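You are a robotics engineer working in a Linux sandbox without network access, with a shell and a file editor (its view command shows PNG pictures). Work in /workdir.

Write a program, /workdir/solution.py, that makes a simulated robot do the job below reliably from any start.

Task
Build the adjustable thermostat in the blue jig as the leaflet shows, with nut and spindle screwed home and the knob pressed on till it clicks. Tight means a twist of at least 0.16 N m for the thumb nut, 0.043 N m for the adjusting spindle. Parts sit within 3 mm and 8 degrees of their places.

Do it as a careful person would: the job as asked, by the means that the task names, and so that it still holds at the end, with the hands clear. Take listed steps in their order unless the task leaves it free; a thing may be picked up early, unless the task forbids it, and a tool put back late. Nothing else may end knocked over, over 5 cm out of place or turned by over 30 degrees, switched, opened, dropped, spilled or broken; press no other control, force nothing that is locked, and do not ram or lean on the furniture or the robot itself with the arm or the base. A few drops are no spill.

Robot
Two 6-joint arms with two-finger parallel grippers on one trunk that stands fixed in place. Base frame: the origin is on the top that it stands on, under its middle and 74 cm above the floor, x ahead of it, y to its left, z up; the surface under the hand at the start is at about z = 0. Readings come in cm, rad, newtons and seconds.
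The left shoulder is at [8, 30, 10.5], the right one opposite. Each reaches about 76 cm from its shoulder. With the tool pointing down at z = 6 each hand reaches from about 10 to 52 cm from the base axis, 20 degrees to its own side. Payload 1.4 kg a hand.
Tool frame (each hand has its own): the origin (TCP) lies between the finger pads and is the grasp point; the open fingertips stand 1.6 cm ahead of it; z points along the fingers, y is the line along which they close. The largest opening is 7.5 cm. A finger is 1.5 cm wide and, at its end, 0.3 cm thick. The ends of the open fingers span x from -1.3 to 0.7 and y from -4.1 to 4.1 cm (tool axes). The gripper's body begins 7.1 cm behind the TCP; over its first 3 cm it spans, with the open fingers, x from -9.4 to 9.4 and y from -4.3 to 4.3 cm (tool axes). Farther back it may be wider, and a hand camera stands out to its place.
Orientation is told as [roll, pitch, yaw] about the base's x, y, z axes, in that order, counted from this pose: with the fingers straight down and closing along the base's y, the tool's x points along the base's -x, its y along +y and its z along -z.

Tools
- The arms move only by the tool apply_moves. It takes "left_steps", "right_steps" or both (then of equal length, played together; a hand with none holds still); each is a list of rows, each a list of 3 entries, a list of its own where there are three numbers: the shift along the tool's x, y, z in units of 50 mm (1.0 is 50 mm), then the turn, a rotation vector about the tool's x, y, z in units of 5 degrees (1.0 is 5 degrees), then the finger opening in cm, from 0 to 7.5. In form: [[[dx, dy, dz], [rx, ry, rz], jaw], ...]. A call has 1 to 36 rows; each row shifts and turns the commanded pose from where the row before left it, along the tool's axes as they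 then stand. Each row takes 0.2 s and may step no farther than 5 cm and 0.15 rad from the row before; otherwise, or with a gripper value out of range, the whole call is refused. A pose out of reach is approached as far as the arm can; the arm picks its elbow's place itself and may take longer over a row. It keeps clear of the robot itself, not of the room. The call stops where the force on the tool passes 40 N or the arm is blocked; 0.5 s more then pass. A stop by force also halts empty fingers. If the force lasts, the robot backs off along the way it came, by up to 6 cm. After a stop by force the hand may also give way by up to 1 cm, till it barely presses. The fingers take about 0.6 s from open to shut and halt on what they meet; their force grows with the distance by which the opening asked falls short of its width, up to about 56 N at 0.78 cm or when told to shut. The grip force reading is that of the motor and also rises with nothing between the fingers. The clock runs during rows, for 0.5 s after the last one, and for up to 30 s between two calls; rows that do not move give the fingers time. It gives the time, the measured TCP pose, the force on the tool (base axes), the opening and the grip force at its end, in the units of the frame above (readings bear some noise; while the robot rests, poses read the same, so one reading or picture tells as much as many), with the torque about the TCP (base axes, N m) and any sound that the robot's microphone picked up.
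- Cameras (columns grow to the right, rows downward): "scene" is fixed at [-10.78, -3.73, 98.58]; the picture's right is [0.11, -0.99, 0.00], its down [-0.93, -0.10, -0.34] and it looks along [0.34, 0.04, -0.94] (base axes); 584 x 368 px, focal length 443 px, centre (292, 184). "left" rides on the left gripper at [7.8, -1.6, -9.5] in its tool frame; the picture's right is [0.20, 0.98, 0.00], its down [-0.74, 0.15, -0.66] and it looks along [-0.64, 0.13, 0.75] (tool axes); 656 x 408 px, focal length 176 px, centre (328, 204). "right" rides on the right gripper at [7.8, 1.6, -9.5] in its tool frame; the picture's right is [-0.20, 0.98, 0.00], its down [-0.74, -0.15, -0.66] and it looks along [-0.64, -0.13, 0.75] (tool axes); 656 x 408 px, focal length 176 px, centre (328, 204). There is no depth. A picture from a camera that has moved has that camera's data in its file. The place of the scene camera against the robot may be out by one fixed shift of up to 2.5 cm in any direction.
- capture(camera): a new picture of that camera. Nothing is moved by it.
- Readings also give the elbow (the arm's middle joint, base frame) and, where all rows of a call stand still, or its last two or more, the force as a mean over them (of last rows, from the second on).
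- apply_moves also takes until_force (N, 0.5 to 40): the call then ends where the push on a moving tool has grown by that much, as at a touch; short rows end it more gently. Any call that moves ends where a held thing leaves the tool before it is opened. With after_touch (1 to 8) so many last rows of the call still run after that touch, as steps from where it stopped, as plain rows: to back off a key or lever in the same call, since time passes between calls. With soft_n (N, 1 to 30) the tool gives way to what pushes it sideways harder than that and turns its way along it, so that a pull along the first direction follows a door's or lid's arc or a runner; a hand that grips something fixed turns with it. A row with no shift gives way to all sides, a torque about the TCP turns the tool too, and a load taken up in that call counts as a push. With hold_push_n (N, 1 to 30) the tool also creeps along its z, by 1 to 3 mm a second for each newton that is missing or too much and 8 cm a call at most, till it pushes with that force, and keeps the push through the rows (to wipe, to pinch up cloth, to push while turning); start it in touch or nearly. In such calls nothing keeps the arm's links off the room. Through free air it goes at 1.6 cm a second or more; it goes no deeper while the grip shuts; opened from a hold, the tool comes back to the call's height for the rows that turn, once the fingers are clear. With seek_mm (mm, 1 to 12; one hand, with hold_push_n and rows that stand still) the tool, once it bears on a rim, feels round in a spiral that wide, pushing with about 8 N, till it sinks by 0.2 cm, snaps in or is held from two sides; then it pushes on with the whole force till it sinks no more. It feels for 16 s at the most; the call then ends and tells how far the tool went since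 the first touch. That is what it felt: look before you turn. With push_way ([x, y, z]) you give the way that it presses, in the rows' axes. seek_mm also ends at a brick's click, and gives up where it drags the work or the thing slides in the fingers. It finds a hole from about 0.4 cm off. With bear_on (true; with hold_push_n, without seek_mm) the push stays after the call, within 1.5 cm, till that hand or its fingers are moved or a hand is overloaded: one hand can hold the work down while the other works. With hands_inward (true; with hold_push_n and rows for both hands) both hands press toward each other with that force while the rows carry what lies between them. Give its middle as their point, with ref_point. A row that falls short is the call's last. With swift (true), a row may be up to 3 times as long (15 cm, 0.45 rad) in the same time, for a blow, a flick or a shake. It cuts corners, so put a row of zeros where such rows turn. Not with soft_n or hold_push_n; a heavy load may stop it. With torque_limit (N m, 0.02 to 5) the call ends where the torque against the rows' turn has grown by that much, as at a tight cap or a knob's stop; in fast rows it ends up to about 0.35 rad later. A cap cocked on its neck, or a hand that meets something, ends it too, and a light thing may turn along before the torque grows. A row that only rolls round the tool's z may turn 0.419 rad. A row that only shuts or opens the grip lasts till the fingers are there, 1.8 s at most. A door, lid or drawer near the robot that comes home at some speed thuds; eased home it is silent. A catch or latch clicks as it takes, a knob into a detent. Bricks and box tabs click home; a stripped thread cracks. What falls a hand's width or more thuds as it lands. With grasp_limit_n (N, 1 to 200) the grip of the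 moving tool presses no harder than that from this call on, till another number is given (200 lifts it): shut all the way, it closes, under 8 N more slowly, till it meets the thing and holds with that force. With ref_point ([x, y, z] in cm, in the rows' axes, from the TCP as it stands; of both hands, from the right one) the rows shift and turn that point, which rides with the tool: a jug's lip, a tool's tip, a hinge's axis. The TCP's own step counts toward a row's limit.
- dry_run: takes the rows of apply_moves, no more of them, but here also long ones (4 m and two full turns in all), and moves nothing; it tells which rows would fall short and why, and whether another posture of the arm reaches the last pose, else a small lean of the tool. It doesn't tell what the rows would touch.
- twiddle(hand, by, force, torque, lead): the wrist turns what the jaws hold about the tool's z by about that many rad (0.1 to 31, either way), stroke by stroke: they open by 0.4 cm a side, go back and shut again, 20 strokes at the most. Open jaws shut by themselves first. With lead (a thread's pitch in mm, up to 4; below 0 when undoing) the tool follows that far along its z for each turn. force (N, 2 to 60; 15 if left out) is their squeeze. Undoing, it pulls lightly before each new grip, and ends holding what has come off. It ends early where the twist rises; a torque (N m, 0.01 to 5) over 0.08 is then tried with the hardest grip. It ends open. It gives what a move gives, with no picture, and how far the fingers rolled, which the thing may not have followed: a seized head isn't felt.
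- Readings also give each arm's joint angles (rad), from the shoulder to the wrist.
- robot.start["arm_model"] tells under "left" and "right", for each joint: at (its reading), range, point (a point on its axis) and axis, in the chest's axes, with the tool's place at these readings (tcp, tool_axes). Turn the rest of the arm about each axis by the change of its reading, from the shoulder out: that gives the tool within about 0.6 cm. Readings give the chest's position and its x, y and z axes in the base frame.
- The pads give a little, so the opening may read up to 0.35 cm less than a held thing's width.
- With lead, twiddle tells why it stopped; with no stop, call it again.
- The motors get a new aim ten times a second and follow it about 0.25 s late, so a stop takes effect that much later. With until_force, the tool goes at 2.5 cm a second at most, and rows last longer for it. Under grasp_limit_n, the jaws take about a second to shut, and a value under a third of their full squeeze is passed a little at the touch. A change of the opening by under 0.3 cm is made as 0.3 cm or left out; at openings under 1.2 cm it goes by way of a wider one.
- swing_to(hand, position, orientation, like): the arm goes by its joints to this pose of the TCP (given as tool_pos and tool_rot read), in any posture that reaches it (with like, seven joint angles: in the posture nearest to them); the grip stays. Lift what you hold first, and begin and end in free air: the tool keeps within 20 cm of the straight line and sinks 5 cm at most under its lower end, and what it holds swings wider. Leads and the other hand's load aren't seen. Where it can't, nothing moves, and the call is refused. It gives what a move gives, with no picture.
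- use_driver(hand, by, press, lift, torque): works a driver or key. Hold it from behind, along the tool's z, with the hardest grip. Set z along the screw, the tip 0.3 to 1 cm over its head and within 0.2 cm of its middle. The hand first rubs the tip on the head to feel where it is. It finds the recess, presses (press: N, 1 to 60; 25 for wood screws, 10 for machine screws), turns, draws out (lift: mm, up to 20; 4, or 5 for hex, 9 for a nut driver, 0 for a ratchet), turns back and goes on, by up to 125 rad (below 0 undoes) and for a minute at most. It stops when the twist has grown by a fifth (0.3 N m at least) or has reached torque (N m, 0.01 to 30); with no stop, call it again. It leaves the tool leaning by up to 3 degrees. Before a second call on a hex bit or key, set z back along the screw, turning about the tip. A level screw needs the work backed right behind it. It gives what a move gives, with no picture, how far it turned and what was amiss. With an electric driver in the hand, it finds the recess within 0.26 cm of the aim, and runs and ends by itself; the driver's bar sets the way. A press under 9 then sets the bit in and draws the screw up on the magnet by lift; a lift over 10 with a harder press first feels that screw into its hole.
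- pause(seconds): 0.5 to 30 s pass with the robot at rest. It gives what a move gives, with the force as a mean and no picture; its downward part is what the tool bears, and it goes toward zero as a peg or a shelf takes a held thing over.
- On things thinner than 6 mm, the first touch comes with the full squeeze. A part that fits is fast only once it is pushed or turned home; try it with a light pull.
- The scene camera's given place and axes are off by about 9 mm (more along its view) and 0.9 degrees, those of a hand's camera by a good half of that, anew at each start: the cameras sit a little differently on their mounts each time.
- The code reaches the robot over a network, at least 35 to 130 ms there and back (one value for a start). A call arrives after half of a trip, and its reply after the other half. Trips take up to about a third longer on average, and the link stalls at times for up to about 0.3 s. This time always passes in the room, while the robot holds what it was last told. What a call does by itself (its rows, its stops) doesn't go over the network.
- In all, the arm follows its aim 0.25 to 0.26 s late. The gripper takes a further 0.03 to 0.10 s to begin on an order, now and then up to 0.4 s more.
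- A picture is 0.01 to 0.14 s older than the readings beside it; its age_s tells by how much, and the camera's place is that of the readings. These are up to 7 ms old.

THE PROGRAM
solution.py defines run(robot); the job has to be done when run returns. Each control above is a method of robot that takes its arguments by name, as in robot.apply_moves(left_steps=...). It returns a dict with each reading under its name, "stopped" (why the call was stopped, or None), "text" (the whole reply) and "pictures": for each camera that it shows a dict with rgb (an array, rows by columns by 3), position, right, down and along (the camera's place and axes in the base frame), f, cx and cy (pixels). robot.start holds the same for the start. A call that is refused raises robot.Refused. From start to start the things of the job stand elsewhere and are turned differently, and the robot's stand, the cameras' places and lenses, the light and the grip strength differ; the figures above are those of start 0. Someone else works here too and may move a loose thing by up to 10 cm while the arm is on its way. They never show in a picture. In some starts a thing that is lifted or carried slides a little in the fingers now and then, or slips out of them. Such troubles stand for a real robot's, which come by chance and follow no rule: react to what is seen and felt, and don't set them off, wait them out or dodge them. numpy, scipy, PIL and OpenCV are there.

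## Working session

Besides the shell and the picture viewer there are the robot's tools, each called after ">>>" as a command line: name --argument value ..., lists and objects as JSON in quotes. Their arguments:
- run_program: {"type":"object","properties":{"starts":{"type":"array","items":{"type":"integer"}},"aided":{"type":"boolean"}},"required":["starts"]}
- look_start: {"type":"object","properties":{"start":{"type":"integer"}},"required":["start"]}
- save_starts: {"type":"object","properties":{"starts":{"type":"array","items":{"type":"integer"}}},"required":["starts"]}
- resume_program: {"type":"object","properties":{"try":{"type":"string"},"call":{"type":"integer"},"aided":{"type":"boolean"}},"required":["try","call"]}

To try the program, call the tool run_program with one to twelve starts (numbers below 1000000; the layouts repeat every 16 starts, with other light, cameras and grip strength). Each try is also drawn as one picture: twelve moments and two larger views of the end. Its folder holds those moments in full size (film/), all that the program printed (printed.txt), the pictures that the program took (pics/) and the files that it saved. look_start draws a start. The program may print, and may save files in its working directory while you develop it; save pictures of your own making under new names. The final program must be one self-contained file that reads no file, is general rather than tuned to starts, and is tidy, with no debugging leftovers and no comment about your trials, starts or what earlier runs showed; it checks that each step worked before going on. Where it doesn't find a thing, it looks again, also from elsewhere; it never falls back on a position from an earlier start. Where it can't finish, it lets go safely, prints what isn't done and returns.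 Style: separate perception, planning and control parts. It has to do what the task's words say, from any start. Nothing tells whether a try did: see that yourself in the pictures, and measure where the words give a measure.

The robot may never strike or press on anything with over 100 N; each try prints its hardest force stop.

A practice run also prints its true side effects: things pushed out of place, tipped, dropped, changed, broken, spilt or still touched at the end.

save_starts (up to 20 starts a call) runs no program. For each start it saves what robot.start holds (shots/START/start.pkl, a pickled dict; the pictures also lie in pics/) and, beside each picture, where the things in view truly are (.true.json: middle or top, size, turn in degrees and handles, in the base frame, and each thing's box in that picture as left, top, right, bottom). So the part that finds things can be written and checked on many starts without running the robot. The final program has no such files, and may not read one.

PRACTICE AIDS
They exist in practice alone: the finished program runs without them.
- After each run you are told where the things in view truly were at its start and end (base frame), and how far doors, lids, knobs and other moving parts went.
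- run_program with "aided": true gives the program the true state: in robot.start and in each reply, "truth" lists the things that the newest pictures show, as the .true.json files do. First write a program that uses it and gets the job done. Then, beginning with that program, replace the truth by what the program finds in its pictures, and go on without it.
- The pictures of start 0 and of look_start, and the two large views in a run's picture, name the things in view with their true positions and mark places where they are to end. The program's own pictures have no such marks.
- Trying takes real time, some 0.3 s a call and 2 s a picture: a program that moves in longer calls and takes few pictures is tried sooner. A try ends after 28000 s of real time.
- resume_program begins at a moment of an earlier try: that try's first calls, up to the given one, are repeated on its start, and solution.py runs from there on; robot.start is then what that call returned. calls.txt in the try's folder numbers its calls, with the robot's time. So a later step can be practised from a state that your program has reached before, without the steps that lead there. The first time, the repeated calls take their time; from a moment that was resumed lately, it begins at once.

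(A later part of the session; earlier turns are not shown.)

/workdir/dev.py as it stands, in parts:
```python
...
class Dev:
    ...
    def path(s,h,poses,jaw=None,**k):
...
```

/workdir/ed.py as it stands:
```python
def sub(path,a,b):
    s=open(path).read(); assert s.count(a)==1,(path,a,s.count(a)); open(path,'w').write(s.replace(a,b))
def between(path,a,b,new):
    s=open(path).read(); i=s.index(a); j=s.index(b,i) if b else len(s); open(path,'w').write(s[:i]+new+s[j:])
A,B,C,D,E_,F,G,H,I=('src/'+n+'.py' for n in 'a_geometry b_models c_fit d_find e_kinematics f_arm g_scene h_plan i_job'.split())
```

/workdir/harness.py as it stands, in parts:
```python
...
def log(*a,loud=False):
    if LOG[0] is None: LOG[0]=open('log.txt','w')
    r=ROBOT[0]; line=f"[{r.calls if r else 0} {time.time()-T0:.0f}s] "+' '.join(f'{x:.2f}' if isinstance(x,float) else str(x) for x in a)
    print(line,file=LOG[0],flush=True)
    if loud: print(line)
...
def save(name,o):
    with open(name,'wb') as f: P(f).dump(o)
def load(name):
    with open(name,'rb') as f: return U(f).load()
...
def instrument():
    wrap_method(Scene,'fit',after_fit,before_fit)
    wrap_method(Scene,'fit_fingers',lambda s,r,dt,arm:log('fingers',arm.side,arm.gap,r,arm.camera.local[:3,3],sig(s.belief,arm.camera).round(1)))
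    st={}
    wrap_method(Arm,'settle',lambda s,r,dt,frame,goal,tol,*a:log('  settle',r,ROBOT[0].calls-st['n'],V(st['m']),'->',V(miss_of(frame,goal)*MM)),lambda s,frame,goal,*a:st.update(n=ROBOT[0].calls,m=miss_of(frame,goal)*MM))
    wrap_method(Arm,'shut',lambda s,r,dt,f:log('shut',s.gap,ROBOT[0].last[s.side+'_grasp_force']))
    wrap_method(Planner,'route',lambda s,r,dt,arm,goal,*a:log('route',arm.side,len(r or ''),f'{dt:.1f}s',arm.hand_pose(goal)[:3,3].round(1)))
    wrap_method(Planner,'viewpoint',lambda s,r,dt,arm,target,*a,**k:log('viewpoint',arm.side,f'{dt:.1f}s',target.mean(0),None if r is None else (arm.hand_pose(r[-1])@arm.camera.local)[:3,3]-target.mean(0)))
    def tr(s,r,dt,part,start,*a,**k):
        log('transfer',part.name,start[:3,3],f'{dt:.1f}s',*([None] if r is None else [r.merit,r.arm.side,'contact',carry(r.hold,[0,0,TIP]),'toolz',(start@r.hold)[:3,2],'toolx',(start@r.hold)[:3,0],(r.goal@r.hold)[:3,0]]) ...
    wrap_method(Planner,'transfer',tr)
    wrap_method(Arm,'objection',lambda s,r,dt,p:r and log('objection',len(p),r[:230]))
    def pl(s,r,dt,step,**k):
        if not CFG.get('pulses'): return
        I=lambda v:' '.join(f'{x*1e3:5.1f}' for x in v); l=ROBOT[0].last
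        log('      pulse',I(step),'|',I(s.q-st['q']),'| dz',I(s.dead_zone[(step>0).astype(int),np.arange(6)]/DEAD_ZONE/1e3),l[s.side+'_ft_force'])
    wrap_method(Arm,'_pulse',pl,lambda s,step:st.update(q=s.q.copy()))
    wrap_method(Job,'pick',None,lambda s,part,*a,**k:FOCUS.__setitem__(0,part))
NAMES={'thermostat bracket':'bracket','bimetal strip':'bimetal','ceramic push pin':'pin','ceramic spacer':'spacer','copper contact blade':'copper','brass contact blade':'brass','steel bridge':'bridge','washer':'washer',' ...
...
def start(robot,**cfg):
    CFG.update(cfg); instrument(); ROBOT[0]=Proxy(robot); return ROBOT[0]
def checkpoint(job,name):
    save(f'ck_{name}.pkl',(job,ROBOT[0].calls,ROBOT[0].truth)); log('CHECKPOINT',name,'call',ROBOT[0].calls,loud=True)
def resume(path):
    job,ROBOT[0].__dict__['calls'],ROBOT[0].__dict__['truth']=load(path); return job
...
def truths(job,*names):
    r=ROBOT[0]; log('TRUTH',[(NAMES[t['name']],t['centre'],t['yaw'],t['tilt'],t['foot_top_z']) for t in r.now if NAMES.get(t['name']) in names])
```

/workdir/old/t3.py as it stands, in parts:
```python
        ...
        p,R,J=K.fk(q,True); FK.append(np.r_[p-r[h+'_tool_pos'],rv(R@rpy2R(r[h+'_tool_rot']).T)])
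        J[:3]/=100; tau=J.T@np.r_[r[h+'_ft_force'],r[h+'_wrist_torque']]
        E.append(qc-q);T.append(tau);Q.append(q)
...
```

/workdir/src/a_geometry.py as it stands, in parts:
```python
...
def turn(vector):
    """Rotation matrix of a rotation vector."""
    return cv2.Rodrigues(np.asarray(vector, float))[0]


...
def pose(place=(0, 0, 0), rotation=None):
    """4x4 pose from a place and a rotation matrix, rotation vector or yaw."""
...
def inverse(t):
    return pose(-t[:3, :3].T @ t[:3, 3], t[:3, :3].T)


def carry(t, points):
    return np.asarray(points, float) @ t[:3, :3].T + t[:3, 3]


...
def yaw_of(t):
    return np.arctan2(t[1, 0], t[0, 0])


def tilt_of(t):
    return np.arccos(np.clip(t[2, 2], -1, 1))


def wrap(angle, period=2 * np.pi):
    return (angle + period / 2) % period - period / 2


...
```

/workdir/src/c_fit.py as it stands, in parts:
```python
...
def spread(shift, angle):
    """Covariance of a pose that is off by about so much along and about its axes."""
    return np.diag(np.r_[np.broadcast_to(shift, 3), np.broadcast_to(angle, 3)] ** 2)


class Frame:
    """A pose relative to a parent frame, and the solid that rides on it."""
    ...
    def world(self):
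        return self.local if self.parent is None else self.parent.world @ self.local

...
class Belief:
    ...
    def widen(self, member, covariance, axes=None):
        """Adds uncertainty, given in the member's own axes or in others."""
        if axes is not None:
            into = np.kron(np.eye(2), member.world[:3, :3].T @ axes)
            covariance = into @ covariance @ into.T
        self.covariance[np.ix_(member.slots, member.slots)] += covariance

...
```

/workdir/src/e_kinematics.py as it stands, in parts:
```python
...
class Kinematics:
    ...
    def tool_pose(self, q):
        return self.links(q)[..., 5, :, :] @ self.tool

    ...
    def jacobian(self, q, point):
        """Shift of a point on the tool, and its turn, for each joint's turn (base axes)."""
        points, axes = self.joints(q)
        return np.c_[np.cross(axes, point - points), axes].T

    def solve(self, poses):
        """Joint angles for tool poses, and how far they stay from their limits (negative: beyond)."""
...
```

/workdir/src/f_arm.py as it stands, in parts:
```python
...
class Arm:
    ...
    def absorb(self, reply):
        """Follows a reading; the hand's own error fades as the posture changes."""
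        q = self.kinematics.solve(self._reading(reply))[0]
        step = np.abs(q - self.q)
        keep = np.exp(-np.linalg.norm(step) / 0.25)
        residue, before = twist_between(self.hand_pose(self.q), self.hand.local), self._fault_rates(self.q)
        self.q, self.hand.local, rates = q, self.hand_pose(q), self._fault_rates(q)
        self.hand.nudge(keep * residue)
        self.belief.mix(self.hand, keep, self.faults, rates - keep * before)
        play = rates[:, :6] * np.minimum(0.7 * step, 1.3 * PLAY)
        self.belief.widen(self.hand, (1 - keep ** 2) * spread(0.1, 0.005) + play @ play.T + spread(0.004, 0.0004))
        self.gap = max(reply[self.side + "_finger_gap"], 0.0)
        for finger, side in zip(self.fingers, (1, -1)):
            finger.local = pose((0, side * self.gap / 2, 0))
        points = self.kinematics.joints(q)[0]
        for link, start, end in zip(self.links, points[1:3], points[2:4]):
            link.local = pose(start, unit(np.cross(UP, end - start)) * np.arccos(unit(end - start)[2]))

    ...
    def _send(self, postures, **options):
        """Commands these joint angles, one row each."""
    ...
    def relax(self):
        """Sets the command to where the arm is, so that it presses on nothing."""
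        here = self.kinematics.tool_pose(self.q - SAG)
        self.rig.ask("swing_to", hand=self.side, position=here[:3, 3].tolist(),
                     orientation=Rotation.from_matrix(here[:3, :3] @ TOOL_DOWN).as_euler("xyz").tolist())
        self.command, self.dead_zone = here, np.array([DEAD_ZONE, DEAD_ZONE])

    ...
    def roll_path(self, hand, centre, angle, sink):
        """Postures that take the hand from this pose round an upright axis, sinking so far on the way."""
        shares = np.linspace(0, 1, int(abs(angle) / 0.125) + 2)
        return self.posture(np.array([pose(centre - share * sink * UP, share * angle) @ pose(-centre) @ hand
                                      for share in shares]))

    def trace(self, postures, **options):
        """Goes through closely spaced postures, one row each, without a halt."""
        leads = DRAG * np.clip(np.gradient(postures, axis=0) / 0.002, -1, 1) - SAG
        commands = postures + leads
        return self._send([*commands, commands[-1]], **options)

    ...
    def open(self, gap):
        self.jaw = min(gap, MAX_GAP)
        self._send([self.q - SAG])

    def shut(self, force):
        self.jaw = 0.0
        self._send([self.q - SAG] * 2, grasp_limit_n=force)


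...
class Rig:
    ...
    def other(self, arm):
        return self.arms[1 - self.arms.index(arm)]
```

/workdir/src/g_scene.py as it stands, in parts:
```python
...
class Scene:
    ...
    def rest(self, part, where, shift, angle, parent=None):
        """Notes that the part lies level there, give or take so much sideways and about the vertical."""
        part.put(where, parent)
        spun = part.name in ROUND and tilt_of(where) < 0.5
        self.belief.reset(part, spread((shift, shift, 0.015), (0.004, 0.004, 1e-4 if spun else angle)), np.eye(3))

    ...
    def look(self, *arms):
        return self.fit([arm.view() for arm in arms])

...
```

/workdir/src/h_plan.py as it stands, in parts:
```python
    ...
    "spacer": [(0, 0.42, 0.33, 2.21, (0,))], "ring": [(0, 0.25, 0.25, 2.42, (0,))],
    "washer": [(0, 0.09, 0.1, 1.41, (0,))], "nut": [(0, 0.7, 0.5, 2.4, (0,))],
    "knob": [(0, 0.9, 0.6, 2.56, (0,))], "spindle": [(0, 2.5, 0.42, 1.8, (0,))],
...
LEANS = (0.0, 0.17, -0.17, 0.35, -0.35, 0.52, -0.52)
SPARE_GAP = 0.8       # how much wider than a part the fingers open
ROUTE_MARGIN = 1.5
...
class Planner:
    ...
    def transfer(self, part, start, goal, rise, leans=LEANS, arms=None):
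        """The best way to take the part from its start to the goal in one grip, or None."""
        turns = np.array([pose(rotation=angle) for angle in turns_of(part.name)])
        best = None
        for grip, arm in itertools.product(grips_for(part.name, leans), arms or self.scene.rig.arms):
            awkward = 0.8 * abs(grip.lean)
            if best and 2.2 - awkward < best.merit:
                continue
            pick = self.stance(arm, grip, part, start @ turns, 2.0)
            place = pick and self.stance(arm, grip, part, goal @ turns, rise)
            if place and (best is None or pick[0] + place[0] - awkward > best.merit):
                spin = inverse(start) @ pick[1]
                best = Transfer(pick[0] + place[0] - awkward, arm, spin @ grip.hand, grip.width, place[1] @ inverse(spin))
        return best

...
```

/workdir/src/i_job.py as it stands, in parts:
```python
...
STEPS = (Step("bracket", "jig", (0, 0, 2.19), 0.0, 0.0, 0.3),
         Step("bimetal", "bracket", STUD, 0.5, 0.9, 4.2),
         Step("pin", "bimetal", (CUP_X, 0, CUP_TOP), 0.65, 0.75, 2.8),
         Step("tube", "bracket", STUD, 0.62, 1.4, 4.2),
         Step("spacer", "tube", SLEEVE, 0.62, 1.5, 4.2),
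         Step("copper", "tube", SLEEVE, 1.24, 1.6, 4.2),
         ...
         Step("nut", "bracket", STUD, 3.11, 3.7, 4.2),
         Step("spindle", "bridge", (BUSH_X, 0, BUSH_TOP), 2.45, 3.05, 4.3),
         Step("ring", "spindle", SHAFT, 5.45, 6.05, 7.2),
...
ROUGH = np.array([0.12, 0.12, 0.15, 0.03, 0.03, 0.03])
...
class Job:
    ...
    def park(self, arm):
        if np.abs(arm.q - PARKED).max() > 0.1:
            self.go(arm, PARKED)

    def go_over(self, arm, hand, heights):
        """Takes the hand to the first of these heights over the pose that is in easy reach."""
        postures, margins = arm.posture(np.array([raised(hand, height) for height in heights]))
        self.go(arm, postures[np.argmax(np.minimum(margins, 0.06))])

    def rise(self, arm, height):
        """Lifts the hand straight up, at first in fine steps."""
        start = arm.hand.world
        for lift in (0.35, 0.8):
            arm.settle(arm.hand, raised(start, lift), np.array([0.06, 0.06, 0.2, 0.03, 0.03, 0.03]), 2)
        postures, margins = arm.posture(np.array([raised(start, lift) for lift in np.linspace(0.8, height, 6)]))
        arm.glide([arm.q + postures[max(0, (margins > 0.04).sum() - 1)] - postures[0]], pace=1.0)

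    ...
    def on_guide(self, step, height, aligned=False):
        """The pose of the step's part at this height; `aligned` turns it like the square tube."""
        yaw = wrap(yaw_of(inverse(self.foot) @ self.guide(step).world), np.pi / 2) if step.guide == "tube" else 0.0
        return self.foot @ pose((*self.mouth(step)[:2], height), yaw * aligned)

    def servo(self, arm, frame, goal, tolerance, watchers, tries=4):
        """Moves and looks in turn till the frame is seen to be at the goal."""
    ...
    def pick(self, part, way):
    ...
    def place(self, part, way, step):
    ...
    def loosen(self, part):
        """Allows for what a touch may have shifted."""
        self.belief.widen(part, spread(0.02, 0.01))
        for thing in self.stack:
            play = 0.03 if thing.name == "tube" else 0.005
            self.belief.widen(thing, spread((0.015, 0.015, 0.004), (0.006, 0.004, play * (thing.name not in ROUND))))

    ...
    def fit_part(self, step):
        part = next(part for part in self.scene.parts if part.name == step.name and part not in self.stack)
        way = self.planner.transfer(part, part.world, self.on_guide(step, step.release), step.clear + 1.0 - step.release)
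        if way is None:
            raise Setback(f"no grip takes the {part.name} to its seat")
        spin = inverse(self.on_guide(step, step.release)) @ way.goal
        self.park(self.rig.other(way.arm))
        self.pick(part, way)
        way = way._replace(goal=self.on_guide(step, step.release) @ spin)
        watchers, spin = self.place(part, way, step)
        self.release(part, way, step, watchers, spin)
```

View /workdir/v/leaf2.png

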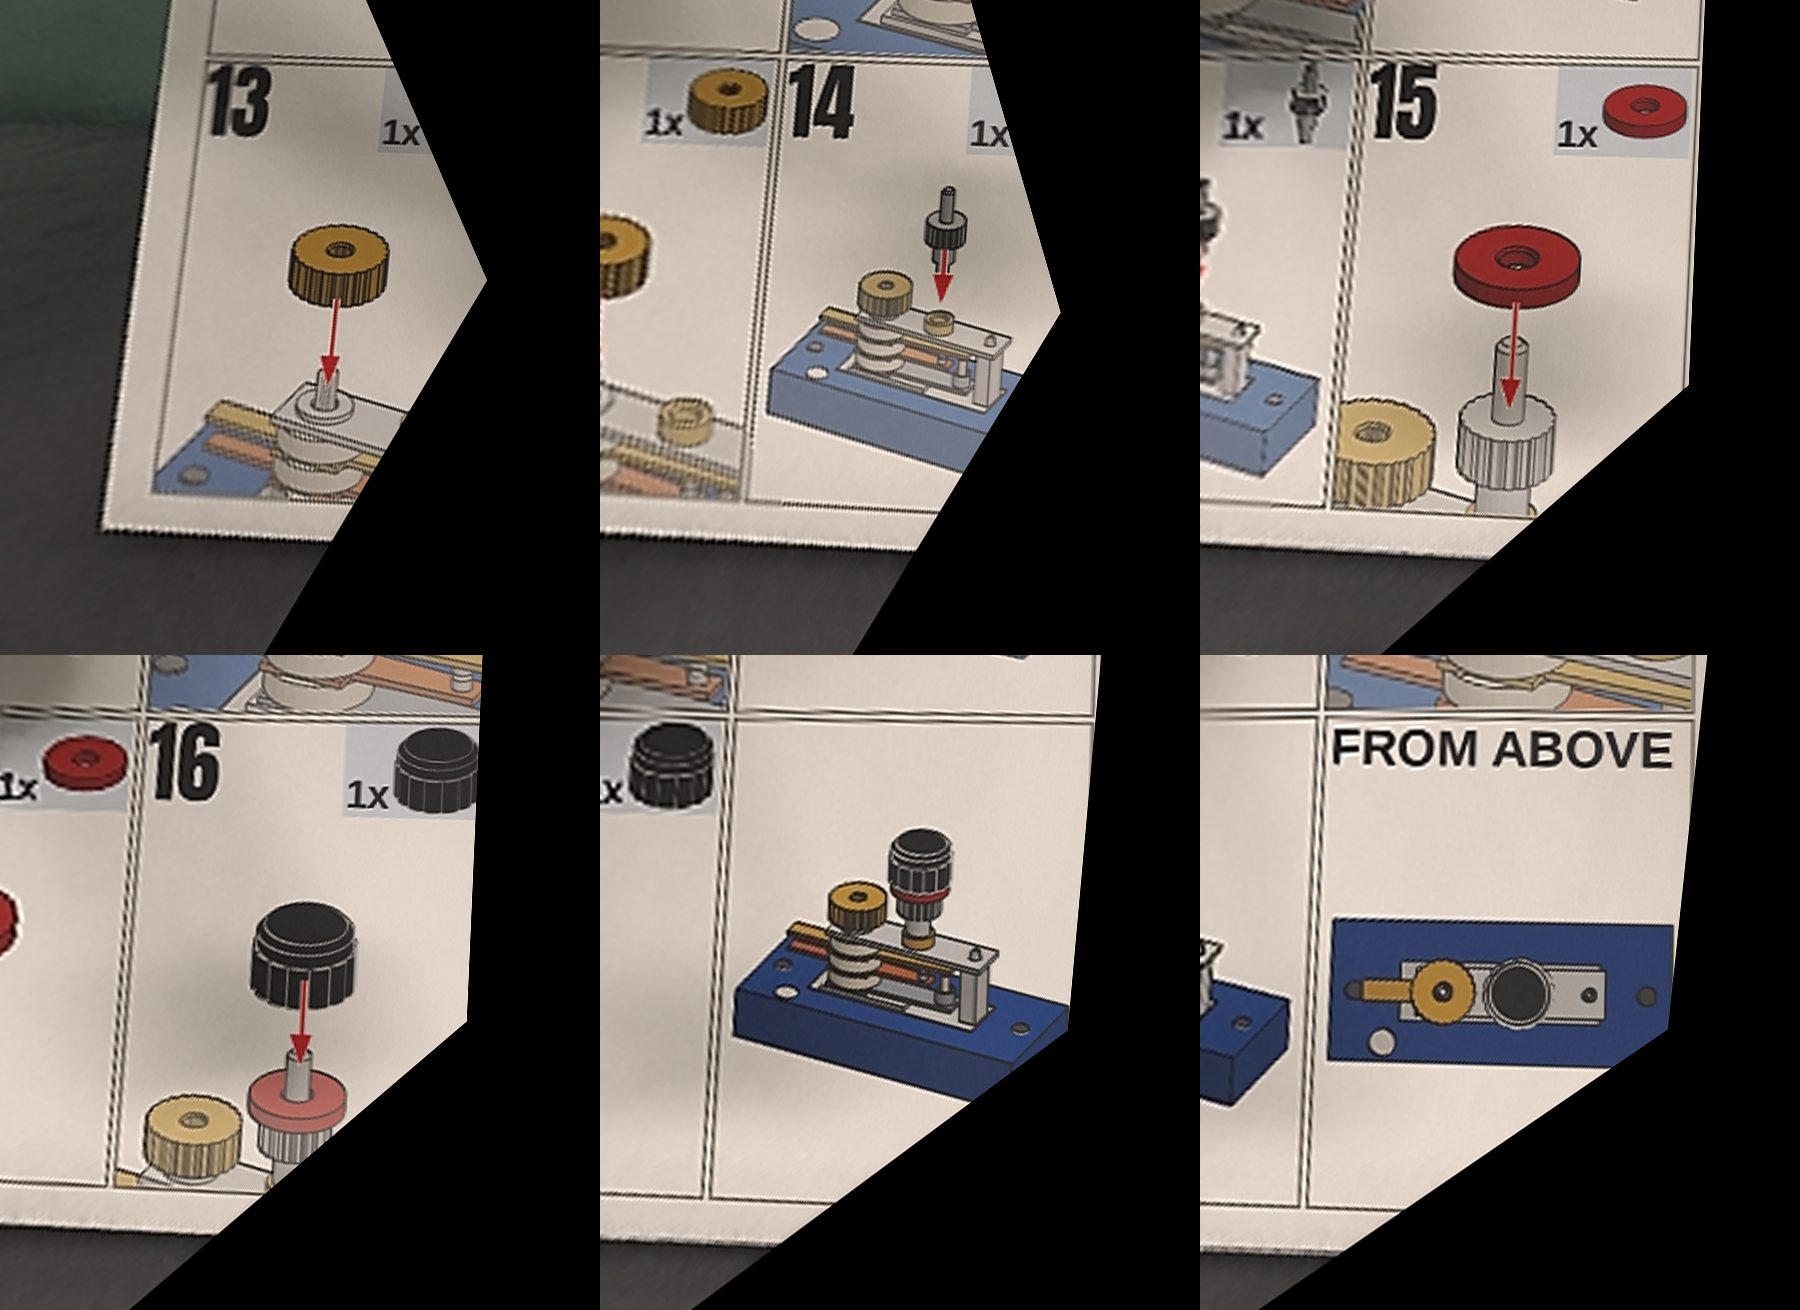

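```bash
cd /workdir && python3 - <<'E'
from ed import *
sub(F,"int(abs(angle) / 0.125) + 2)","int(abs(angle) / 0.25) + 2)")
sub(F,"return self._send([*commands, commands[-1]], **options)","return self._send(list(commands), swift=True, **options)")
sub(H,'"nut": [(0, 0.7, 0.5, 2.4, (0,))]','"nut": [(0, 0.9, 0.42, 2.4, (0,))]')
sub(I,'(BUSH_X, 0, BUSH_TOP), 2.45, 3.05, 4.3)','(BUSH_X, 0, BUSH_TOP), 2.45, 2.5, 4.3)')
sub(I,"""step.clear + 1.0 - step.release)
        if way is None""","""step.clear + 1.0 - step.release,
                                    STEEP_LEANS if tilt_of(part.world) > 1 else LEANS)
        if way is None""")
sub(H,"SPARE_GAP =","STEEP_LEANS = tuple(sign * np.pi / 36 * k for k in range(9, 15) for sign in (1, -1))\nSPARE_GAP =")
sub(H,"if best and 2.2 - awkward < best.merit","if best and 2.2 - awkward < best.merit")
E
cat > t1.py <<'E'
from harness import *
import harness
instrument(); harness.LOG[0]=sys.stdout
job,calls,truth=load('runs/017_start5/ck_nut.pkl'); self=job
for a in job.rig.arms: a.load=None
step=STEPS[12]
part = next(part for part in self.scene.parts if part.name == step.name and part not in self.stack)
w=part.world; c=part.middle
for yaw in np.arange(0,6.2,.52):
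    part.put(pose(c,yaw)@pose(-c)@w)
    way = self.planner.transfer(part, part.world, self.on_guide(step, step.release), step.clear + 1.0 - step.release,STEEP_LEANS)
E
python3 t1.py
```

```text
[0 0s] transfer spindle [40.23  8.56  0.91] 0.2s 0.55 left contact [-0.32  0.    2.23] toolz [ 0.53 -0.37 -0.76] toolx [-0.62  0.44 -0.65] [0.56 0.32 0.76]
[0 1s] transfer spindle [40.65  9.69  0.91] 0.4s 1.19 right contact [-0.34  0.    2.26] toolz [ 0.57 -0.05 -0.82] toolx [-0.81  0.08 -0.58] [-0.29  0.49  0.82]
[0 1s] transfer spindle [40.45 10.88  0.91] 0.2s None
[0 1s] transfer spindle [39.69 11.81  0.91] 0.3s None
[0 1s] transfer spindle [38.56 12.24  0.91] 0.2s 1.24 right contact [-0.34  0.    2.26] toolz [ 0.06  0.57 -0.82] toolx [-0.09 -0.81 -0.58] [-0.29  0.49  0.82]
[0 1s] transfer spindle [37.37 12.05  0.91] 0.1s 1.09 right contact [-0.34  0.    2.26] toolz [-0.23  0.53 -0.82] toolx [ 0.33 -0.75 -0.58] [-0.29  0.49  0.82]
[0 1s] transfer spindle [36.43 11.3   0.91] 0.0s None
[0 1s] transfer spindle [35.99 10.18  0.91] 0.0s None
[0 1s] transfer spindle [36.17  8.99  0.91] 0.0s None
[0 2s] transfer spindle [36.91  8.04  0.91] 0.2s -0.31 left contact [-0.34  0.    2.26] toolz [-0.35 -0.46 -0.82] toolx [ 0.49  0.65 -0.58] [0.5  0.29 0.82]
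[0 2s] transfer spindle [38.02  7.59  0.91] 0.4s 0.81 left contact [-0.36  0.    2.29] toolz [-0.06 -0.5  -0.86] toolx [-0.11 -0.86  0.5 ] [-0.01  0.5  -0.86]
[0 2s] transfer spindle [39.22  7.75  0.91] 0.2s 0.53 left contact [-0.32  0.    2.23] toolz [ 0.25 -0.6  -0.76] toolx [-0.29  0.71 -0.65] [0.56 0.32 0.76]
```

```bash
cd /workdir && cat > solution.py <<'E'
import sys; sys.path.insert(0,'/workdir')
from harness import *
DATA=[]
def run(robot):
    robot=start(robot,keep=True,pulses=False); job=resume('/workdir/runs/014_start5/ck_10.pkl'); self=job
    def rep(arm,tag):
        S=arm.side; l=robot.last; lag=(arm.kinematics.solve(arm.command)[0]+SAG-arm.q)
        DATA.append((tag,S,arm.q.copy(),lag,l[S+'_wrist_torque'],l[S+'_ft_force'],l[S+'_grasp_force'],arm.kinematics.jacobian(arm.q,arm.kinematics.tool_pose(arm.q)[:3,3]))); save('data.pkl',DATA)
        log(tag,'tip',carry(inverse(self.foot)@arm.hand.world,[0,0,TIP]),'q6',f'{arm.q[5]:.3f}','lag',(lag*1e3).round(),'T',l[S+'_wrist_torque'],'F',l[S+'_ft_force'],'grip',l[S+'_finger_gap'],l[S+'_grasp_force'],[v for k,v in l.items() if 'sound' in k or 'hear' in k])
    def screw(arm,part,step,width,bite,force,forces,n):
        tip=Frame(pose(TIP*UP),arm.hand); yaws=[]; home=False
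        def regrip(f):
            yaw=yaw_of(arm.hand.world@pose(rotation=TOOL_DOWN)); self.scene.look(arm)
            self.servo(arm,tip,lambda:pose(part.place+bite*UP,turn(yaw*UP)@TOOL_DOWN),np.array([.05,.04,.1,.025,.025,.1]),[arm])
            arm.shut(f)
        def letgo():
            arm.open(width+1.2); arm.load=None; self.scene.rest(part,self.on_guide(step,carry(inverse(self.foot),part.place)[2]),.03,0,self.stack[0]); self.belief.widen(part,spread((0,0,.1),(.02,.02,0)))
            self.loosen(part); self.scene.look(arm); log('part in bracket',carry(inverse(self.foot),part.place)); truths(job,part.name,'bracket')
            return next(t['yaw'] for t in robot.now if NAMES.get(t['name'])==part.name)
        def turn_by(a,press=.2):
            centre=self.on_guide(step,0)[:3,3]; h=arm.hand.world; yaw=yaw_of(h@pose(rotation=TOOL_DOWN))
            hh=pose((*centre[:2],h[2,3]-press),turn(yaw*UP)@TOOL_DOWN); arm.trace(arm.roll_path(hh,centre,-a,a*.013)[0])
        def back():
            qs,m=arm.roll_path(arm.hand.world,part.place,3.8,0); arm.trace(qs[:np.argmax((qs[:,5]>1.75)|(m<.06)) or None]); arm.relax()
        for stroke in range(n):
            if arm.jaw>0: back(); regrip(force)
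            y0=yaw_of(arm.hand.world); turn_by((arm.q[5]+1.75)/1.02); rep(arm,'turn'); turned=np.degrees(wrap(y0-yaw_of(arm.hand.world)-3)+3)
            yaws.append(letgo())
            if len(yaws)>1:
                got=(yaws[-2]-yaws[-1]+30)%360-30; log('STROKE',stroke,'hand',turned,'part',got)
                if got<turned-25: break
        back()
        for f in forces:
            regrip(f)
            for a in (.04,.1,.2): turn_by(a); rep(arm,f'test{f}')
            letgo()
        self.rise(arm,3); 
    try:
        for a in job.rig.arms: a.relax()
        step=STEPS[11]
        part = next(part for part in self.scene.parts if part.name == step.name and part not in self.stack)
        way = self.planner.transfer(part, part.world, self.on_guide(step, step.release), step.clear + 1.0 - step.release)
        spin = inverse(self.on_guide(step, step.release)) @ way.goal
        self.park(self.rig.other(way.arm)); self.pick(part, way); arm=way.arm
        way = way._replace(goal=self.on_guide(step, step.release) @ spin)
        watchers, spin = self.place(part, way, step)
        self.park(self.rig.other(arm))
        screw(arm,part,step,2.4,.5,10,(8,15,25,40),18); self.stack.append(part); checkpoint(job,'11')
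        step=STEPS[12]; self.fit_part(step); part=self.stack.pop(); truths(job,'spindle','bracket'); checkpoint(job,'12a')
        arm=self.rig.arms[0]; self.park(self.rig.other(arm)); arm.open(3.0)
        self.go_over(arm,pose(part.place+(2.15+TIP)*UP,turn(-2.0*UP)@TOOL_DOWN),(3,2.5))
        tip=Frame(pose(TIP*UP),arm.hand)
        for h in (3.6,2.9,2.15): self.servo(arm,tip,lambda:pose(part.place+h*UP,turn(-2*UP)@TOOL_DOWN),ROUGH,[arm])
        screw(arm,part,step,1.8,2.15,5,(3,6,12,25),14); self.stack.append(part); checkpoint(job,'12')
    except Exception: log(traceback.format_exc(),loud=True)
E
```

```text
(no output)
```

>>> resume_program --try "014_start5" --call 1332 --aided true

```text
start 5: the program ran to its end; ended at 2063 s after 460 calls; force stops 0; side effects: none; picture: runs/018_start5/film.png
truly, at the start (base frame, cm): thermostat bracket middle [43.5, -3.5, 2.1], turned -86.0 degrees; bimetal strip middle [25.2, 20.7, 1.8], turned -91.0 degrees; ceramic spacer middle [25.5, -14.6, 2.7], turned -90.0 degrees; copper contact blade middle [29.8, 21.0, 1.6], turned -90.0 degrees; ceramic spacer middle [27.8, -18.7, 1.9], turned -96.0 degrees; brass contact blade middle [34.4, 20.9, 1.4], turned -92.0 degrees; ceramic spacer middle [34.8, -23.2, 1.9], turned -52.0 degrees; steel bridge middle [38.5, 21.3, 1.8], turned -84.0 degrees; washer middle [33.9, -18.7, 1.7], turned -76.0 degrees; red stop ring middle [30.3, -23.4, 2.6], turned -90.0 degrees; thumb nut middle [22.9, 10.3, 0.6], turned 13.0 degrees; adjusting spindle middle [39.3, 9.8, 0.9], turned -35.0 degrees; black knob middle [34.6, -4.3, 0.9], turned 62.0 degrees; stiff-lead thermostat middle [37.6, -41.2, 4.7], turned -84.0 degrees; stiff-lead thermostat middle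 [31.4, -41.1, 4.7], turned -77.0 degrees; stiff-lead thermostat middle [37.6, -47.3, 4.7], turned -103.0 degrees
truly, at the end (base frame, cm): thermostat bracket middle [27.5, 1.0, 4.0], turned -91.0 degrees; bimetal strip middle [27.5, 1.2, 2.8], turned -91.0 degrees; ceramic spacer middle [27.5, 3.0, 2.8], turned 25.0 degrees; copper contact blade middle [27.5, 2.8, 3.3], turned -93.0 degrees; ceramic spacer middle [27.6, 3.0, 3.6], turned -155.0 degrees; brass contact blade middle [27.5, 2.3, 3.8], turned -92.0 degrees; ceramic spacer middle [27.6, 3.1, 4.3], turned 97.0 degrees; steel bridge middle [27.5, 0.6, 5.0], turned -91.0 degrees; red stop ring middle [30.3, -23.4, 2.6], turned -90.0 degrees; thumb nut middle [27.5, 3.1, 5.6], turned 56.0 degrees; adjusting spindle middle [27.5, 0.3, 6.6], turned -163.0 degrees; black knob middle [34.6, -4.3, 0.9], turned 62.0 degrees; stiff-lead thermostat middle [37.6, -41.2, 4.7], turned -84.0 degrees; stiff-lead thermostat middle [31.4, -41.1, 4.7], turned -77.0 degrees; stiff-lead thermostat middle [37.6, -47.3, 4.7], turned -103.0 degrees; thermostat leaflet middle [60.8, 1.8, 13.3], turned -96.0 degrees
[1556 959s] CHECKPOINT 11 call 1556
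[1620 1079s] CHECKPOINT 12a call 1620
[1792 1832s] CHECKPOINT 12 call 1792
```

```bash
cd /workdir && grep -v -e " look" -e settle -e route -e shut runs/018_start5/log.txt | sed 's/(.bracket., \(\[[^]]*\]\), \([^,]*\), \([^,]*\), [^)]*)/B\2,\3/' | cut -c1-190 | head -150
```

```text
[1334 1s] transfer nut [21.94 10.27 -0.  ] 0.0s 2.14 left contact [-0.   -0.    0.48] toolz [ 0.  0. -1.] toolx [-0.68  0.73 -0.  ] [-0.96 -0.26 -0.01]
[1363 31s] viewpoint right 0.7s [26.56  3.07  6.53] [ -5.99 -10.78   8.6 ]
[1389 194s] turn tip [-1.96 -0.05  4.07] q6 -1.407 lag [  4. -18.  16.  -2.  -5. -64.] T [0.06, -0.04, 0.06] F [1.9, -2.8, 0.5] grip 2.17 17.60 []
[1391 200s] part in bracket [-2.1   0.    3.54]
[1391 200s] TRUTH [B-91.0,0, ('nut', [27.5, 3.1, 6.0], -73.0, 0, [5.4, 6.6])]
[1398 241s] turn tip [-1.99  0.03  4.02] q6 -1.398 lag [  3. -16.  17.  -7. -10. -41.] T [-0.06, 0.02, 0.05] F [2.6, -2.3, 1.7] grip 2.20 7.70 []
[1400 248s] part in bracket [-2.1   0.    3.52]
[1400 248s] TRUTH [B-91.0,0, ('nut', [27.5, 3.1, 6.0], 108.0, 0, [5.4, 6.6])]
[1400 248s] STROKE 1 hand 186.89 part 179.00
[1407 294s] turn tip [-1.95 -0.05  3.98] q6 -1.394 lag [  4. -14.  17.  -8.  -3. -39.] T [0.01, 0.04, 0.1] F [2.5, -2.7, 2.1] grip 2.20 11.10 []
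[1409 301s] part in bracket [-2.11 -0.02  3.48]
[1409 301s] TRUTH [B-91.0,0, ('nut', [27.5, 3.1, 6.0], -72.0, 0, [5.4, 6.6])]
[1409 301s] STROKE 2 hand 188.43 part 180.00
[1416 348s] turn tip [-1.93 -0.19  3.91] q6 -1.376 lag [  5. -13.  16.  -5.   6. -60.] T [0.0, 0.02, 0.01] F [2.3, -2.3, 2.1] grip 2.20 6.00 []
[1418 353s] part in bracket [-2.11 -0.02  3.44]
[1418 353s] TRUTH [B-91.0,0, ('nut', [27.5, 3.1, 5.9], 108.0, 0, [5.3, 6.5])]
[1418 353s] STROKE 3 hand 188.18 part 180.00
[1425 391s] turn tip [-1.89 -0.2   4.  ] q6 -1.374 lag [  2. -14.  18.  -6.   0. -65.] T [0.07, 0.0, 0.06] F [2.0, -2.2, 2.5] grip 2.20 9.70 []
[1427 397s] part in bracket [-2.11 -0.01  3.41]
[1427 397s] TRUTH [B-91.0,0, ('nut', [27.5, 3.1, 5.9], -72.0, 0, [5.3, 6.5])]
[1427 397s] STROKE 4 hand 188.24 part 180.00
[1434 437s] turn tip [-1.93 -0.25  3.9 ] q6 -1.378 lag [  2. -11.  14.  -4.   2. -58.] T [0.04, 0.02, 0.02] F [1.7, -3.7, 1.2] grip 2.20 7.00 []
[1436 442s] part in bracket [-2.11 -0.02  3.34]
[1436 442s] TRUTH [B-91.0,0, ('nut', [27.5, 3.1, 5.8], 108.0, 0, [5.2, 6.4])]
[1436 442s] STROKE 5 hand 189.15 part 180.00
[1443 481s] turn tip [-1.89 -0.2   3.86] q6 -1.374 lag [  1. -15.  19.  -6.  -2. -67.] T [0.07, 0.02, 0.07] F [0.9, -3.5, 2.6] grip 2.20 9.30 []
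[1445 488s] part in bracket [-2.1  -0.    3.31]
[1445 488s] TRUTH [B-91.0,0, ('nut', [27.5, 3.1, 5.8], -73.0, 0, [5.2, 6.4])]
[1445 488s] STROKE 6 hand 187.43 part 181.00
[1455 531s] turn tip [-1.9  -0.14  3.85] q6 -1.377 lag [  2. -14.  16.  -2.  -2. -64.] T [0.03, 0.02, 0.06] F [0.8, -3.6, 2.7] grip 2.20 6.20 []
[1457 537s] part in bracket [-2.11 -0.01  3.27]
[1457 537s] TRUTH [B-91.0,0, ('nut', [27.5, 3.1, 5.8], 108.0, 0, [5.2, 6.4])]
[1457 537s] STROKE 7 hand 187.98 part 179.00
[1464 574s] turn tip [-1.99 -0.15  3.83] q6 -1.373 lag [  3. -15.  17.  -7.  -3. -61.] T [0.01, 0.02, 0.03] F [1.3, -2.9, 2.0] grip 2.20 6.40 []
[1466 579s] part in bracket [-2.1   0.01  3.21]
[1466 579s] TRUTH [B-91.0,0, ('nut', [27.5, 3.1, 5.7], -72.0, 0, [5.1, 6.3])]
[1466 579s] STROKE 8 hand 187.16 part 180.00
[1476 618s] turn tip [-2.    0.01  3.7 ] q6 -1.370 lag [  4. -19.  21.  -8.  -8. -64.] T [-0.02, 0.01, 0.08] F [1.0, -3.0, 1.6] grip 2.20 8.10 []
[1478 624s] part in bracket [-2.09  0.02  3.17]
[1478 624s] TRUTH [B-91.0,0, ('nut', [27.5, 3.1, 5.7], 108.0, 0, [5.1, 6.3])]
[1478 624s] STROKE 9 hand 187.90 part 180.00
[1485 661s] turn tip [-1.96 -0.19  3.76] q6 -1.368 lag [  1. -14.  17.  -6.  -3. -68.] T [0.03, 0.07, 0.06] F [0.5, -4.1, 2.7] grip 2.17 11.20 []
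[1487 668s] part in bracket [-2.1  -0.    3.14]
[1487 668s] TRUTH [B-91.0,0, ('nut', [27.5, 3.1, 5.6], -73.0, 0, [5.0, 6.2])]
[1487 668s] STROKE 10 hand 187.90 part 181.00
[1495 707s] turn tip [-1.96 -0.16  3.64] q6 -1.368 lag [  4. -14.  16.  -4.   1. -67.] T [0.01, 0.08, 0.11] F [2.3, -2.6, 1.5] grip 2.20 7.60 []
[1497 711s] part in bracket [-2.11 -0.01  3.1 ]
[1497 711s] TRUTH [B-91.0,0, ('nut', [27.5, 3.1, 5.6], 109.0, 0, [5.0, 6.2])]
[1497 711s] STROKE 11 hand 188.54 part 178.00
[1504 740s] turn tip [-1.89 -0.2   3.57] q6 -1.392 lag [  1. -14.  12.  -4.   1. -41.] T [-0.04, -0.06, 0.24] F [0.4, -3.1, 1.8] grip 2.20 10.90 []
[1506 745s] part in bracket [-2.11 -0.01  3.1 ]
[1506 745s] TRUTH [B-91.0,0, ('nut', [27.5, 3.1, 5.6], 66.0, 0, [5.0, 6.2])]
[1506 745s] STROKE 12 hand 189.68 part 43.00
[1514 769s] test8 tip [-2.15  0.02  3.59] q6 1.638 lag [  3.  14.  -3.  -2.  12. -17.] T [-0.02, 0.04, 0.08] F [-1.2, 1.7, -0.3] grip 2.27 7.40 []
[1515 777s] test8 tip [-2.13  0.01  3.56] q6 1.558 lag [  1.  21. -10.   5.   8. -29.] T [-0.03, 0.01, 0.04] F [-2.9, 2.2, -0.4] grip 2.24 4.50 []
[1516 785s] test8 tip [-1.97 -0.08  3.54] q6 1.401 lag [  6.  19.  -7.   0.   4. -50.] T [-0.04, -0.07, 0.19] F [-2.8, 2.4, -0.5] grip 2.27 7.90 []
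[1518 789s] part in bracket [-2.11 -0.01  3.1 ]
[1518 789s] TRUTH [B-91.0,0, ('nut', [27.5, 3.1, 5.6], 65.0, 0, [5.0, 6.2])]
[1523 801s] test15 tip [-2.03 -0.11  3.55] q6 1.350 lag [  3.  16.  -5.  -0.   8. -33.] T [-0.06, -0.02, 0.18] F [-3.2, 2.9, 0.1] grip 2.27 10.90 []
[1524 809s] test15 tip [-2.04 -0.15  3.56] q6 1.282 lag [  8.  28. -18.  10.   9. -43.] T [0.0, 0.03, 0.22] F [-2.5, 2.7, 0.4] grip 2.31 11.90 []
[1525 817s] test15 tip [-1.97 -0.18  3.52] q6 1.126 lag [  8.  21. -12.   4.   9. -49.] T [-0.04, 0.0, 0.12] F [-1.8, 3.0, 0.2] grip 2.34 14.70 []
[1527 826s] part in bracket [-2.1  -0.01  3.09]
[1527 826s] TRUTH [B-91.0,0, ('nut', [27.5, 3.1, 5.6], 64.0, 0, [5.0, 6.2])]
[1539 894s] test25 tip [-2.03 -0.15  3.57] q6 1.122 lag [  8.  18.  -7.   1.   6. -33.] T [0.01, 0.05, 0.14] F [-1.5, 3.1, 0.4] grip 2.31 22.80 []
[1540 902s] test25 tip [-2.04 -0.11  3.55] q6 1.051 lag [ 10.  26. -16.  10.   6. -39.] T [0.03, 0.01, 0.13] F [-2.4, 3.3, 1.0] grip 2.31 22.80 []
[1541 913s] test25 tip [-2.05 -0.11  3.53] q6 0.870 lag [  5.  21.  -8.   5.  -2. -20.] T [0.08, 0.02, 0.09] F [-1.9, 2.2, -0.7] grip 2.24 22.80 []
[1543 920s] part in bracket [-2.11 -0.    3.1 ]
[1543 920s] TRUTH [B-91.0,0, ('nut', [27.5, 3.1, 5.6], 64.0, 0, [5.0, 6.2])]
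[1548 933s] test40 tip [-2.06 -0.22  3.57] q6 0.811 lag [  5.  23. -14.   7.   6. -13.] T [0.05, -0.01, 0.01] F [-2.8, 3.6, 0.3] grip 2.17 32.50 []
[1549 941s] test40 tip [-2.03 -0.19  3.53] q6 0.746 lag [  8.  19.  -9.   1.   5. -42.] T [0.01, 0.01, 0.22] F [-3.4, 3.3, -0.4] grip 2.17 32.20 []
[1550 950s] test40 tip [-2.04 -0.24  3.52] q6 0.608 lag [ 10.  25. -16.   5.   5. -58.] T [-0.01, 0.01, 0.35] F [-2.2, 3.9, -0.1] grip 2.17 32.40 []
[1552 957s] part in bracket [-2.11 -0.01  3.1 ]
[1552 957s] TRUTH [B-91.0,0, ('nut', [27.5, 3.1, 5.6], 56.0, 0, [5.0, 6.2])]
[1556 959s] CHECKPOINT 11 call 1556
[1556 960s] transfer spindle [40.23  8.56  0.91] 0.2s 1.23 left contact [-0.32  0.    2.23] toolz [ 0.53 -0.37 -0.76] toolx [-0.62  0.44 -0.65] [0.63 0.16 0.76]
[1583 983s] viewpoint right 0.7s [26.55  0.27  6.64] [ 5.98 -6.77  6.48]
[1620 1079s] TRUTH [B-90.0,0, ('spindle', [27.5, 0.3, 7.2], -162.0, 0, [4.9, 9.6])]
[1620 1079s] CHECKPOINT 12a call 1620
[1642 1131s] turn tip [ 0.82 -0.08  4.46] q6 -1.387 lag [  4. -18.  19.  -7.  -5. -63.] T [-0.02, -0.04, 0.05] F [2.1, -3.3, 2.1] grip 1.75 3.50 []
[1644 1141s] part in bracket [0.73 0.   2.42]
[1644 1141s] TRUTH [B-90.0,0, ('spindle', [27.5, 0.3, 7.2], 11.0, 0, [4.8, 9.5])]
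[1651 1191s] turn tip [ 0.85 -0.02  4.63] q6 -1.411 lag [  5. -17.  19.  -9.  -6. -42.] T [0.0, 0.01, 0.13] F [2.2, -3.2, 2.0] grip 1.75 5.20 []
[1653 1196s] part in bracket [ 0.73 -0.02  2.58]
[1653 1196s] TRUTH [B-91.0,0, ('spindle', [27.5, 0.3, 7.1], -179.0, 0, [4.8, 9.5])]
[1653 1196s] STROKE 1 hand 189.64 part 190.00
[1661 1233s] turn tip [ 0.84 -0.06  4.69] q6 -1.416 lag [  4. -17.  18. -10.  -5. -39.] T [-0.08, 0.01, 0.04] F [2.1, -3.4, 1.6] grip 1.68 7.80 []
[1663 1238s] part in bracket [ 0.72 -0.01  2.69]
[1663 1238s] TRUTH [B-91.0,0, ('spindle', [27.5, 0.3, 7.1], -8.0, 0, [4.7, 9.4])]
[1663 1238s] STROKE 2 hand 188.45 part 189.00
[1671 1291s] turn tip [ 0.79 -0.02  4.89] q6 -1.385 lag [  4. -19.  18.  -8. -10. -64.] T [0.0, 0.02, 0.06] F [2.6, -2.7, 2.4] grip 1.71 4.90 []
[1673 1297s] part in bracket [ 0.73 -0.01  2.87]
[1673 1297s] TRUTH [B-91.0,0, ('spindle', [27.5, 0.3, 7.0], 172.0, 0, [4.6, 9.4])]
[1673 1297s] STROKE 3 hand 187.13 part 180.00
[1683 1339s] turn tip [0.79 0.   5.14] q6 -1.414 lag [  5. -18.  18. -11.  -8. -38.] T [-0.02, -0.02, 0.08] F [2.1, -2.7, 1.7] grip 1.71 7.10 []
[1685 1345s] part in bracket [0.73 0.   2.84]
[1685 1345s] TRUTH [B-91.0,0, ('spindle', [27.5, 0.3, 7.0], -16.0, 0, [4.6, 9.3])]
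[1685 1345s] STROKE 4 hand 188.10 part 188.00
[1691 1377s] turn tip [0.77 0.   5.05] q6 -1.392 lag [  6. -16.  15.  -5.  -7. -62.] T [-0.07, -0.02, 0.04] F [2.0, -2.5, 2.4] grip 1.71 6.90 []
[1693 1382s] part in bracket [0.73 0.01 2.81]
[1693 1382s] TRUTH [B-91.0,0, ('spindle', [27.5, 0.3, 6.9], 154.0, 0, [4.5, 9.3])]
[1693 1382s] STROKE 5 hand 188.27 part 190.00
[1699 1416s] turn tip [ 0.81 -0.02  4.91] q6 -1.390 lag [  5. -19.  22. -11.  -7. -62.] T [-0.03, -0.04, 0.02] F [1.3, -2.3, 2.4] grip 1.71 7.40 []
[1701 1420s] part in bracket [0.73 0.   2.75]
[1701 1420s] TRUTH [B-91.0,0, ('spindle', [27.5, 0.3, 6.8], -35.0, 0, [4.5, 9.2])]
[1701 1420s] STROKE 6 hand 187.52 part 189.00
[1708 1456s] turn tip [ 0.81 -0.05  4.78] q6 -1.391 lag [  4. -18.  19.  -9.  -7. -63.] T [0.01, -0.01, 0.0] F [2.2, -2.9, 2.9] grip 1.71 7.10 []
[1710 1462s] part in bracket [0.72 0.   2.7 ]
[1710 1462s] TRUTH [B-91.0,0, ('spindle', [27.5, 0.2, 6.8], 138.0, 0, [4.4, 9.2])]
[1710 1462s] STROKE 7 hand 186.90 part 187.00
[1718 1501s] turn tip [ 0.81 -0.03  4.77] q6 -1.394 lag [  6. -16.  17.  -6.  -3. -60.] T [0.04, -0.03, 0.07] F [0.8, -3.5, 1.2] grip 1.75 3.00 []
[1720 1506s] part in bracket [0.72 0.01 2.65]
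[1720 1506s] TRUTH [B-90.0,0, ('spindle', [27.5, 0.2, 6.7], -51.0, 0, [4.4, 9.1])]
[1720 1506s] STROKE 8 hand 188.07 part 189.00
[1727 1546s] turn tip [ 0.81 -0.04  4.73] q6 -1.388 lag [  5. -14.  13.  -2.  -4. -63.] T [-0.02, -0.03, 0.03] F [1.2, -3.3, 1.7] grip 1.71 4.50 []
[1729 1551s] part in bracket [0.72 0.01 2.6 ]
[1729 1551s] TRUTH [B-91.0,0, ('spindle', [27.5, 0.2, 6.7], 119.0, 0, [4.3, 9.0])]
[1729 1551s] STROKE 9 hand 188.32 part 190.00
[1736 1592s] turn tip [0.78 0.01 4.7 ] q6 -1.397 lag [  5. -19.  21. -11.  -7. -58.] T [-0.03, 0.0, 0.04] F [1.7, -3.3, 2.8] grip 1.71 6.90 []
[1738 1598s] part in bracket [0.72 0.   2.54]
[1738 1598s] TRUTH [B-91.0,0, ('spindle', [27.5, 0.2, 6.6], -71.0, 0, [4.3, 9.0])]
[1738 1598s] STROKE 10 hand 188.08 part 190.00
[1745 1645s] turn tip [0.74 0.07 4.54] q6 -1.422 lag [  4. -20.  16. -10. -13. -31.] T [-0.01, -0.04, 0.06] F [2.1, -3.1, 1.2] grip 1.71 4.10 []
[1747 1652s] part in bracket [0.72 0.   2.52]
[1747 1652s] TRUTH [B-91.0,0, ('spindle', [27.5, 0.3, 6.6], -158.0, 0, [4.3, 9.0])]
[1747 1652s] STROKE 11 hand 189.90 part 87.00
[1755 1681s] test3 tip [ 0.75 -0.03  4.6 ] q6 1.595 lag [ -0.  23. -15.  11.   6. -20.] T [-0.05, -0.01, 0.12] F [-2.1, 3.4, -0.2] grip 1.71 7.30 []
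[1756 1689s] test3 tip [ 0.75 -0.03  4.58] q6 1.517 lag [  0.  24. -13.   7.   4. -34.] T [-0.02, 0.01, 0.08] F [-1.6, 2.7, -0.5] grip 1.71 7.30 []
[1757 1701s] test3 tip [ 0.81 -0.09  4.58] q6 1.326 lag [  7.  21.  -9.   6.   4. -20.] T [0.02, 0.0, 0.1] F [-1.1, 3.4, -0.2] grip 1.71 5.80 []
[1759 1707s] part in bracket [ 0.72 -0.    2.49]
[1759 1707s] TRUTH [B-91.0,0, ('spindle', [27.5, 0.3, 6.6], -160.0, 0, [4.3, 9.0])]
[1764 1730s] test6 tip [ 0.77 -0.04  4.61] q6 1.292 lag [  5.  17.  -8.   3.   9. -23.] T [-0.05, 0.0, 0.14] F [-1.9, 3.1, -0.5] grip 1.71 7.30 []
[1765 1739s] test6 tip [ 0.79 -0.09  4.61] q6 1.212 lag [  6.  25. -15.  10.   4. -28.] T [-0.02, -0.03, 0.09] F [-2.8, 2.8, -0.2] grip 1.71 9.00 []
[1766 1747s] test6 tip [ 0.82 -0.18  4.61] q6 1.054 lag [  6.  22. -10.   1.   3. -48.] T [-0.03, 0.04, 0.08] F [-2.4, 2.2, -1.1] grip 1.71 8.60 []
[1768 1754s] part in bracket [0.73 0.   2.5 ]
[1768 1754s] TRUTH [B-91.0,0, ('spindle', [27.5, 0.3, 6.6], -160.0, 0, [4.3, 9.0])]
[1774 1769s] test12 tip [ 0.82 -0.2   4.62] q6 1.008 lag [  6.  23. -14.   8.   3. -23.] T [0.02, -0.02, 0.08] F [-3.4, 2.6, -0.3] grip 1.68 11.10 []
[1775 1778s] test12 tip [ 0.8  -0.14  4.64] q6 0.930 lag [  8.  21.  -8.   1.   3. -34.] T [-0.08, -0.03, 0.12] F [-2.7, 4.9, 0.1] grip 1.68 10.70 []
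[1776 1785s] test12 tip [ 0.8  -0.15  4.64] q6 0.780 lag [ 10.  29. -21.  12.   4. -51.] T [0.03, 0.02, 0.13] F [-1.8, 3.1, -0.4] grip 1.68 11.30 []
[1778 1791s] part in bracket [ 0.73 -0.    2.5 ]
[1778 1791s] TRUTH [B-91.0,0, ('spindle', [27.5, 0.3, 6.6], -163.0, 0, [4.3, 9.0])]
[1783 1805s] test25 tip [ 0.77 -0.1   4.65] q6 0.717 lag [ 10.  24. -17.   9.   9. -31.] T [-0.08, 0.0, 0.19] F [-3.4, 4.6, -0.3] grip 1.68 22.20 []
[1784 1815s] test25 tip [ 0.78 -0.13  4.64] q6 0.647 lag [  8.  21. -10.   3.   4. -34.] T [-0.04, -0.03, 0.16] F [-3.4, 3.7, -0.7] grip 1.68 23.00 []
[1785 1823s] test25 tip [ 0.85 -0.11  4.64] q6 0.500 lag [  8.  21. -10.   5.   2. -48.] T [-0.05, -0.03, 0.12] F [-3.9, 3.8, -0.2] grip 1.68 22.50 []
[1787 1829s] part in bracket [ 0.73 -0.01  2.5 ]
[1787 1829s] TRUTH [B-91.0,0, ('spindle', [27.5, 0.3, 6.6], -163.0, 0, [4.3, 9.0])]
[1792 1832s] CHECKPOINT 12 call 1792
```

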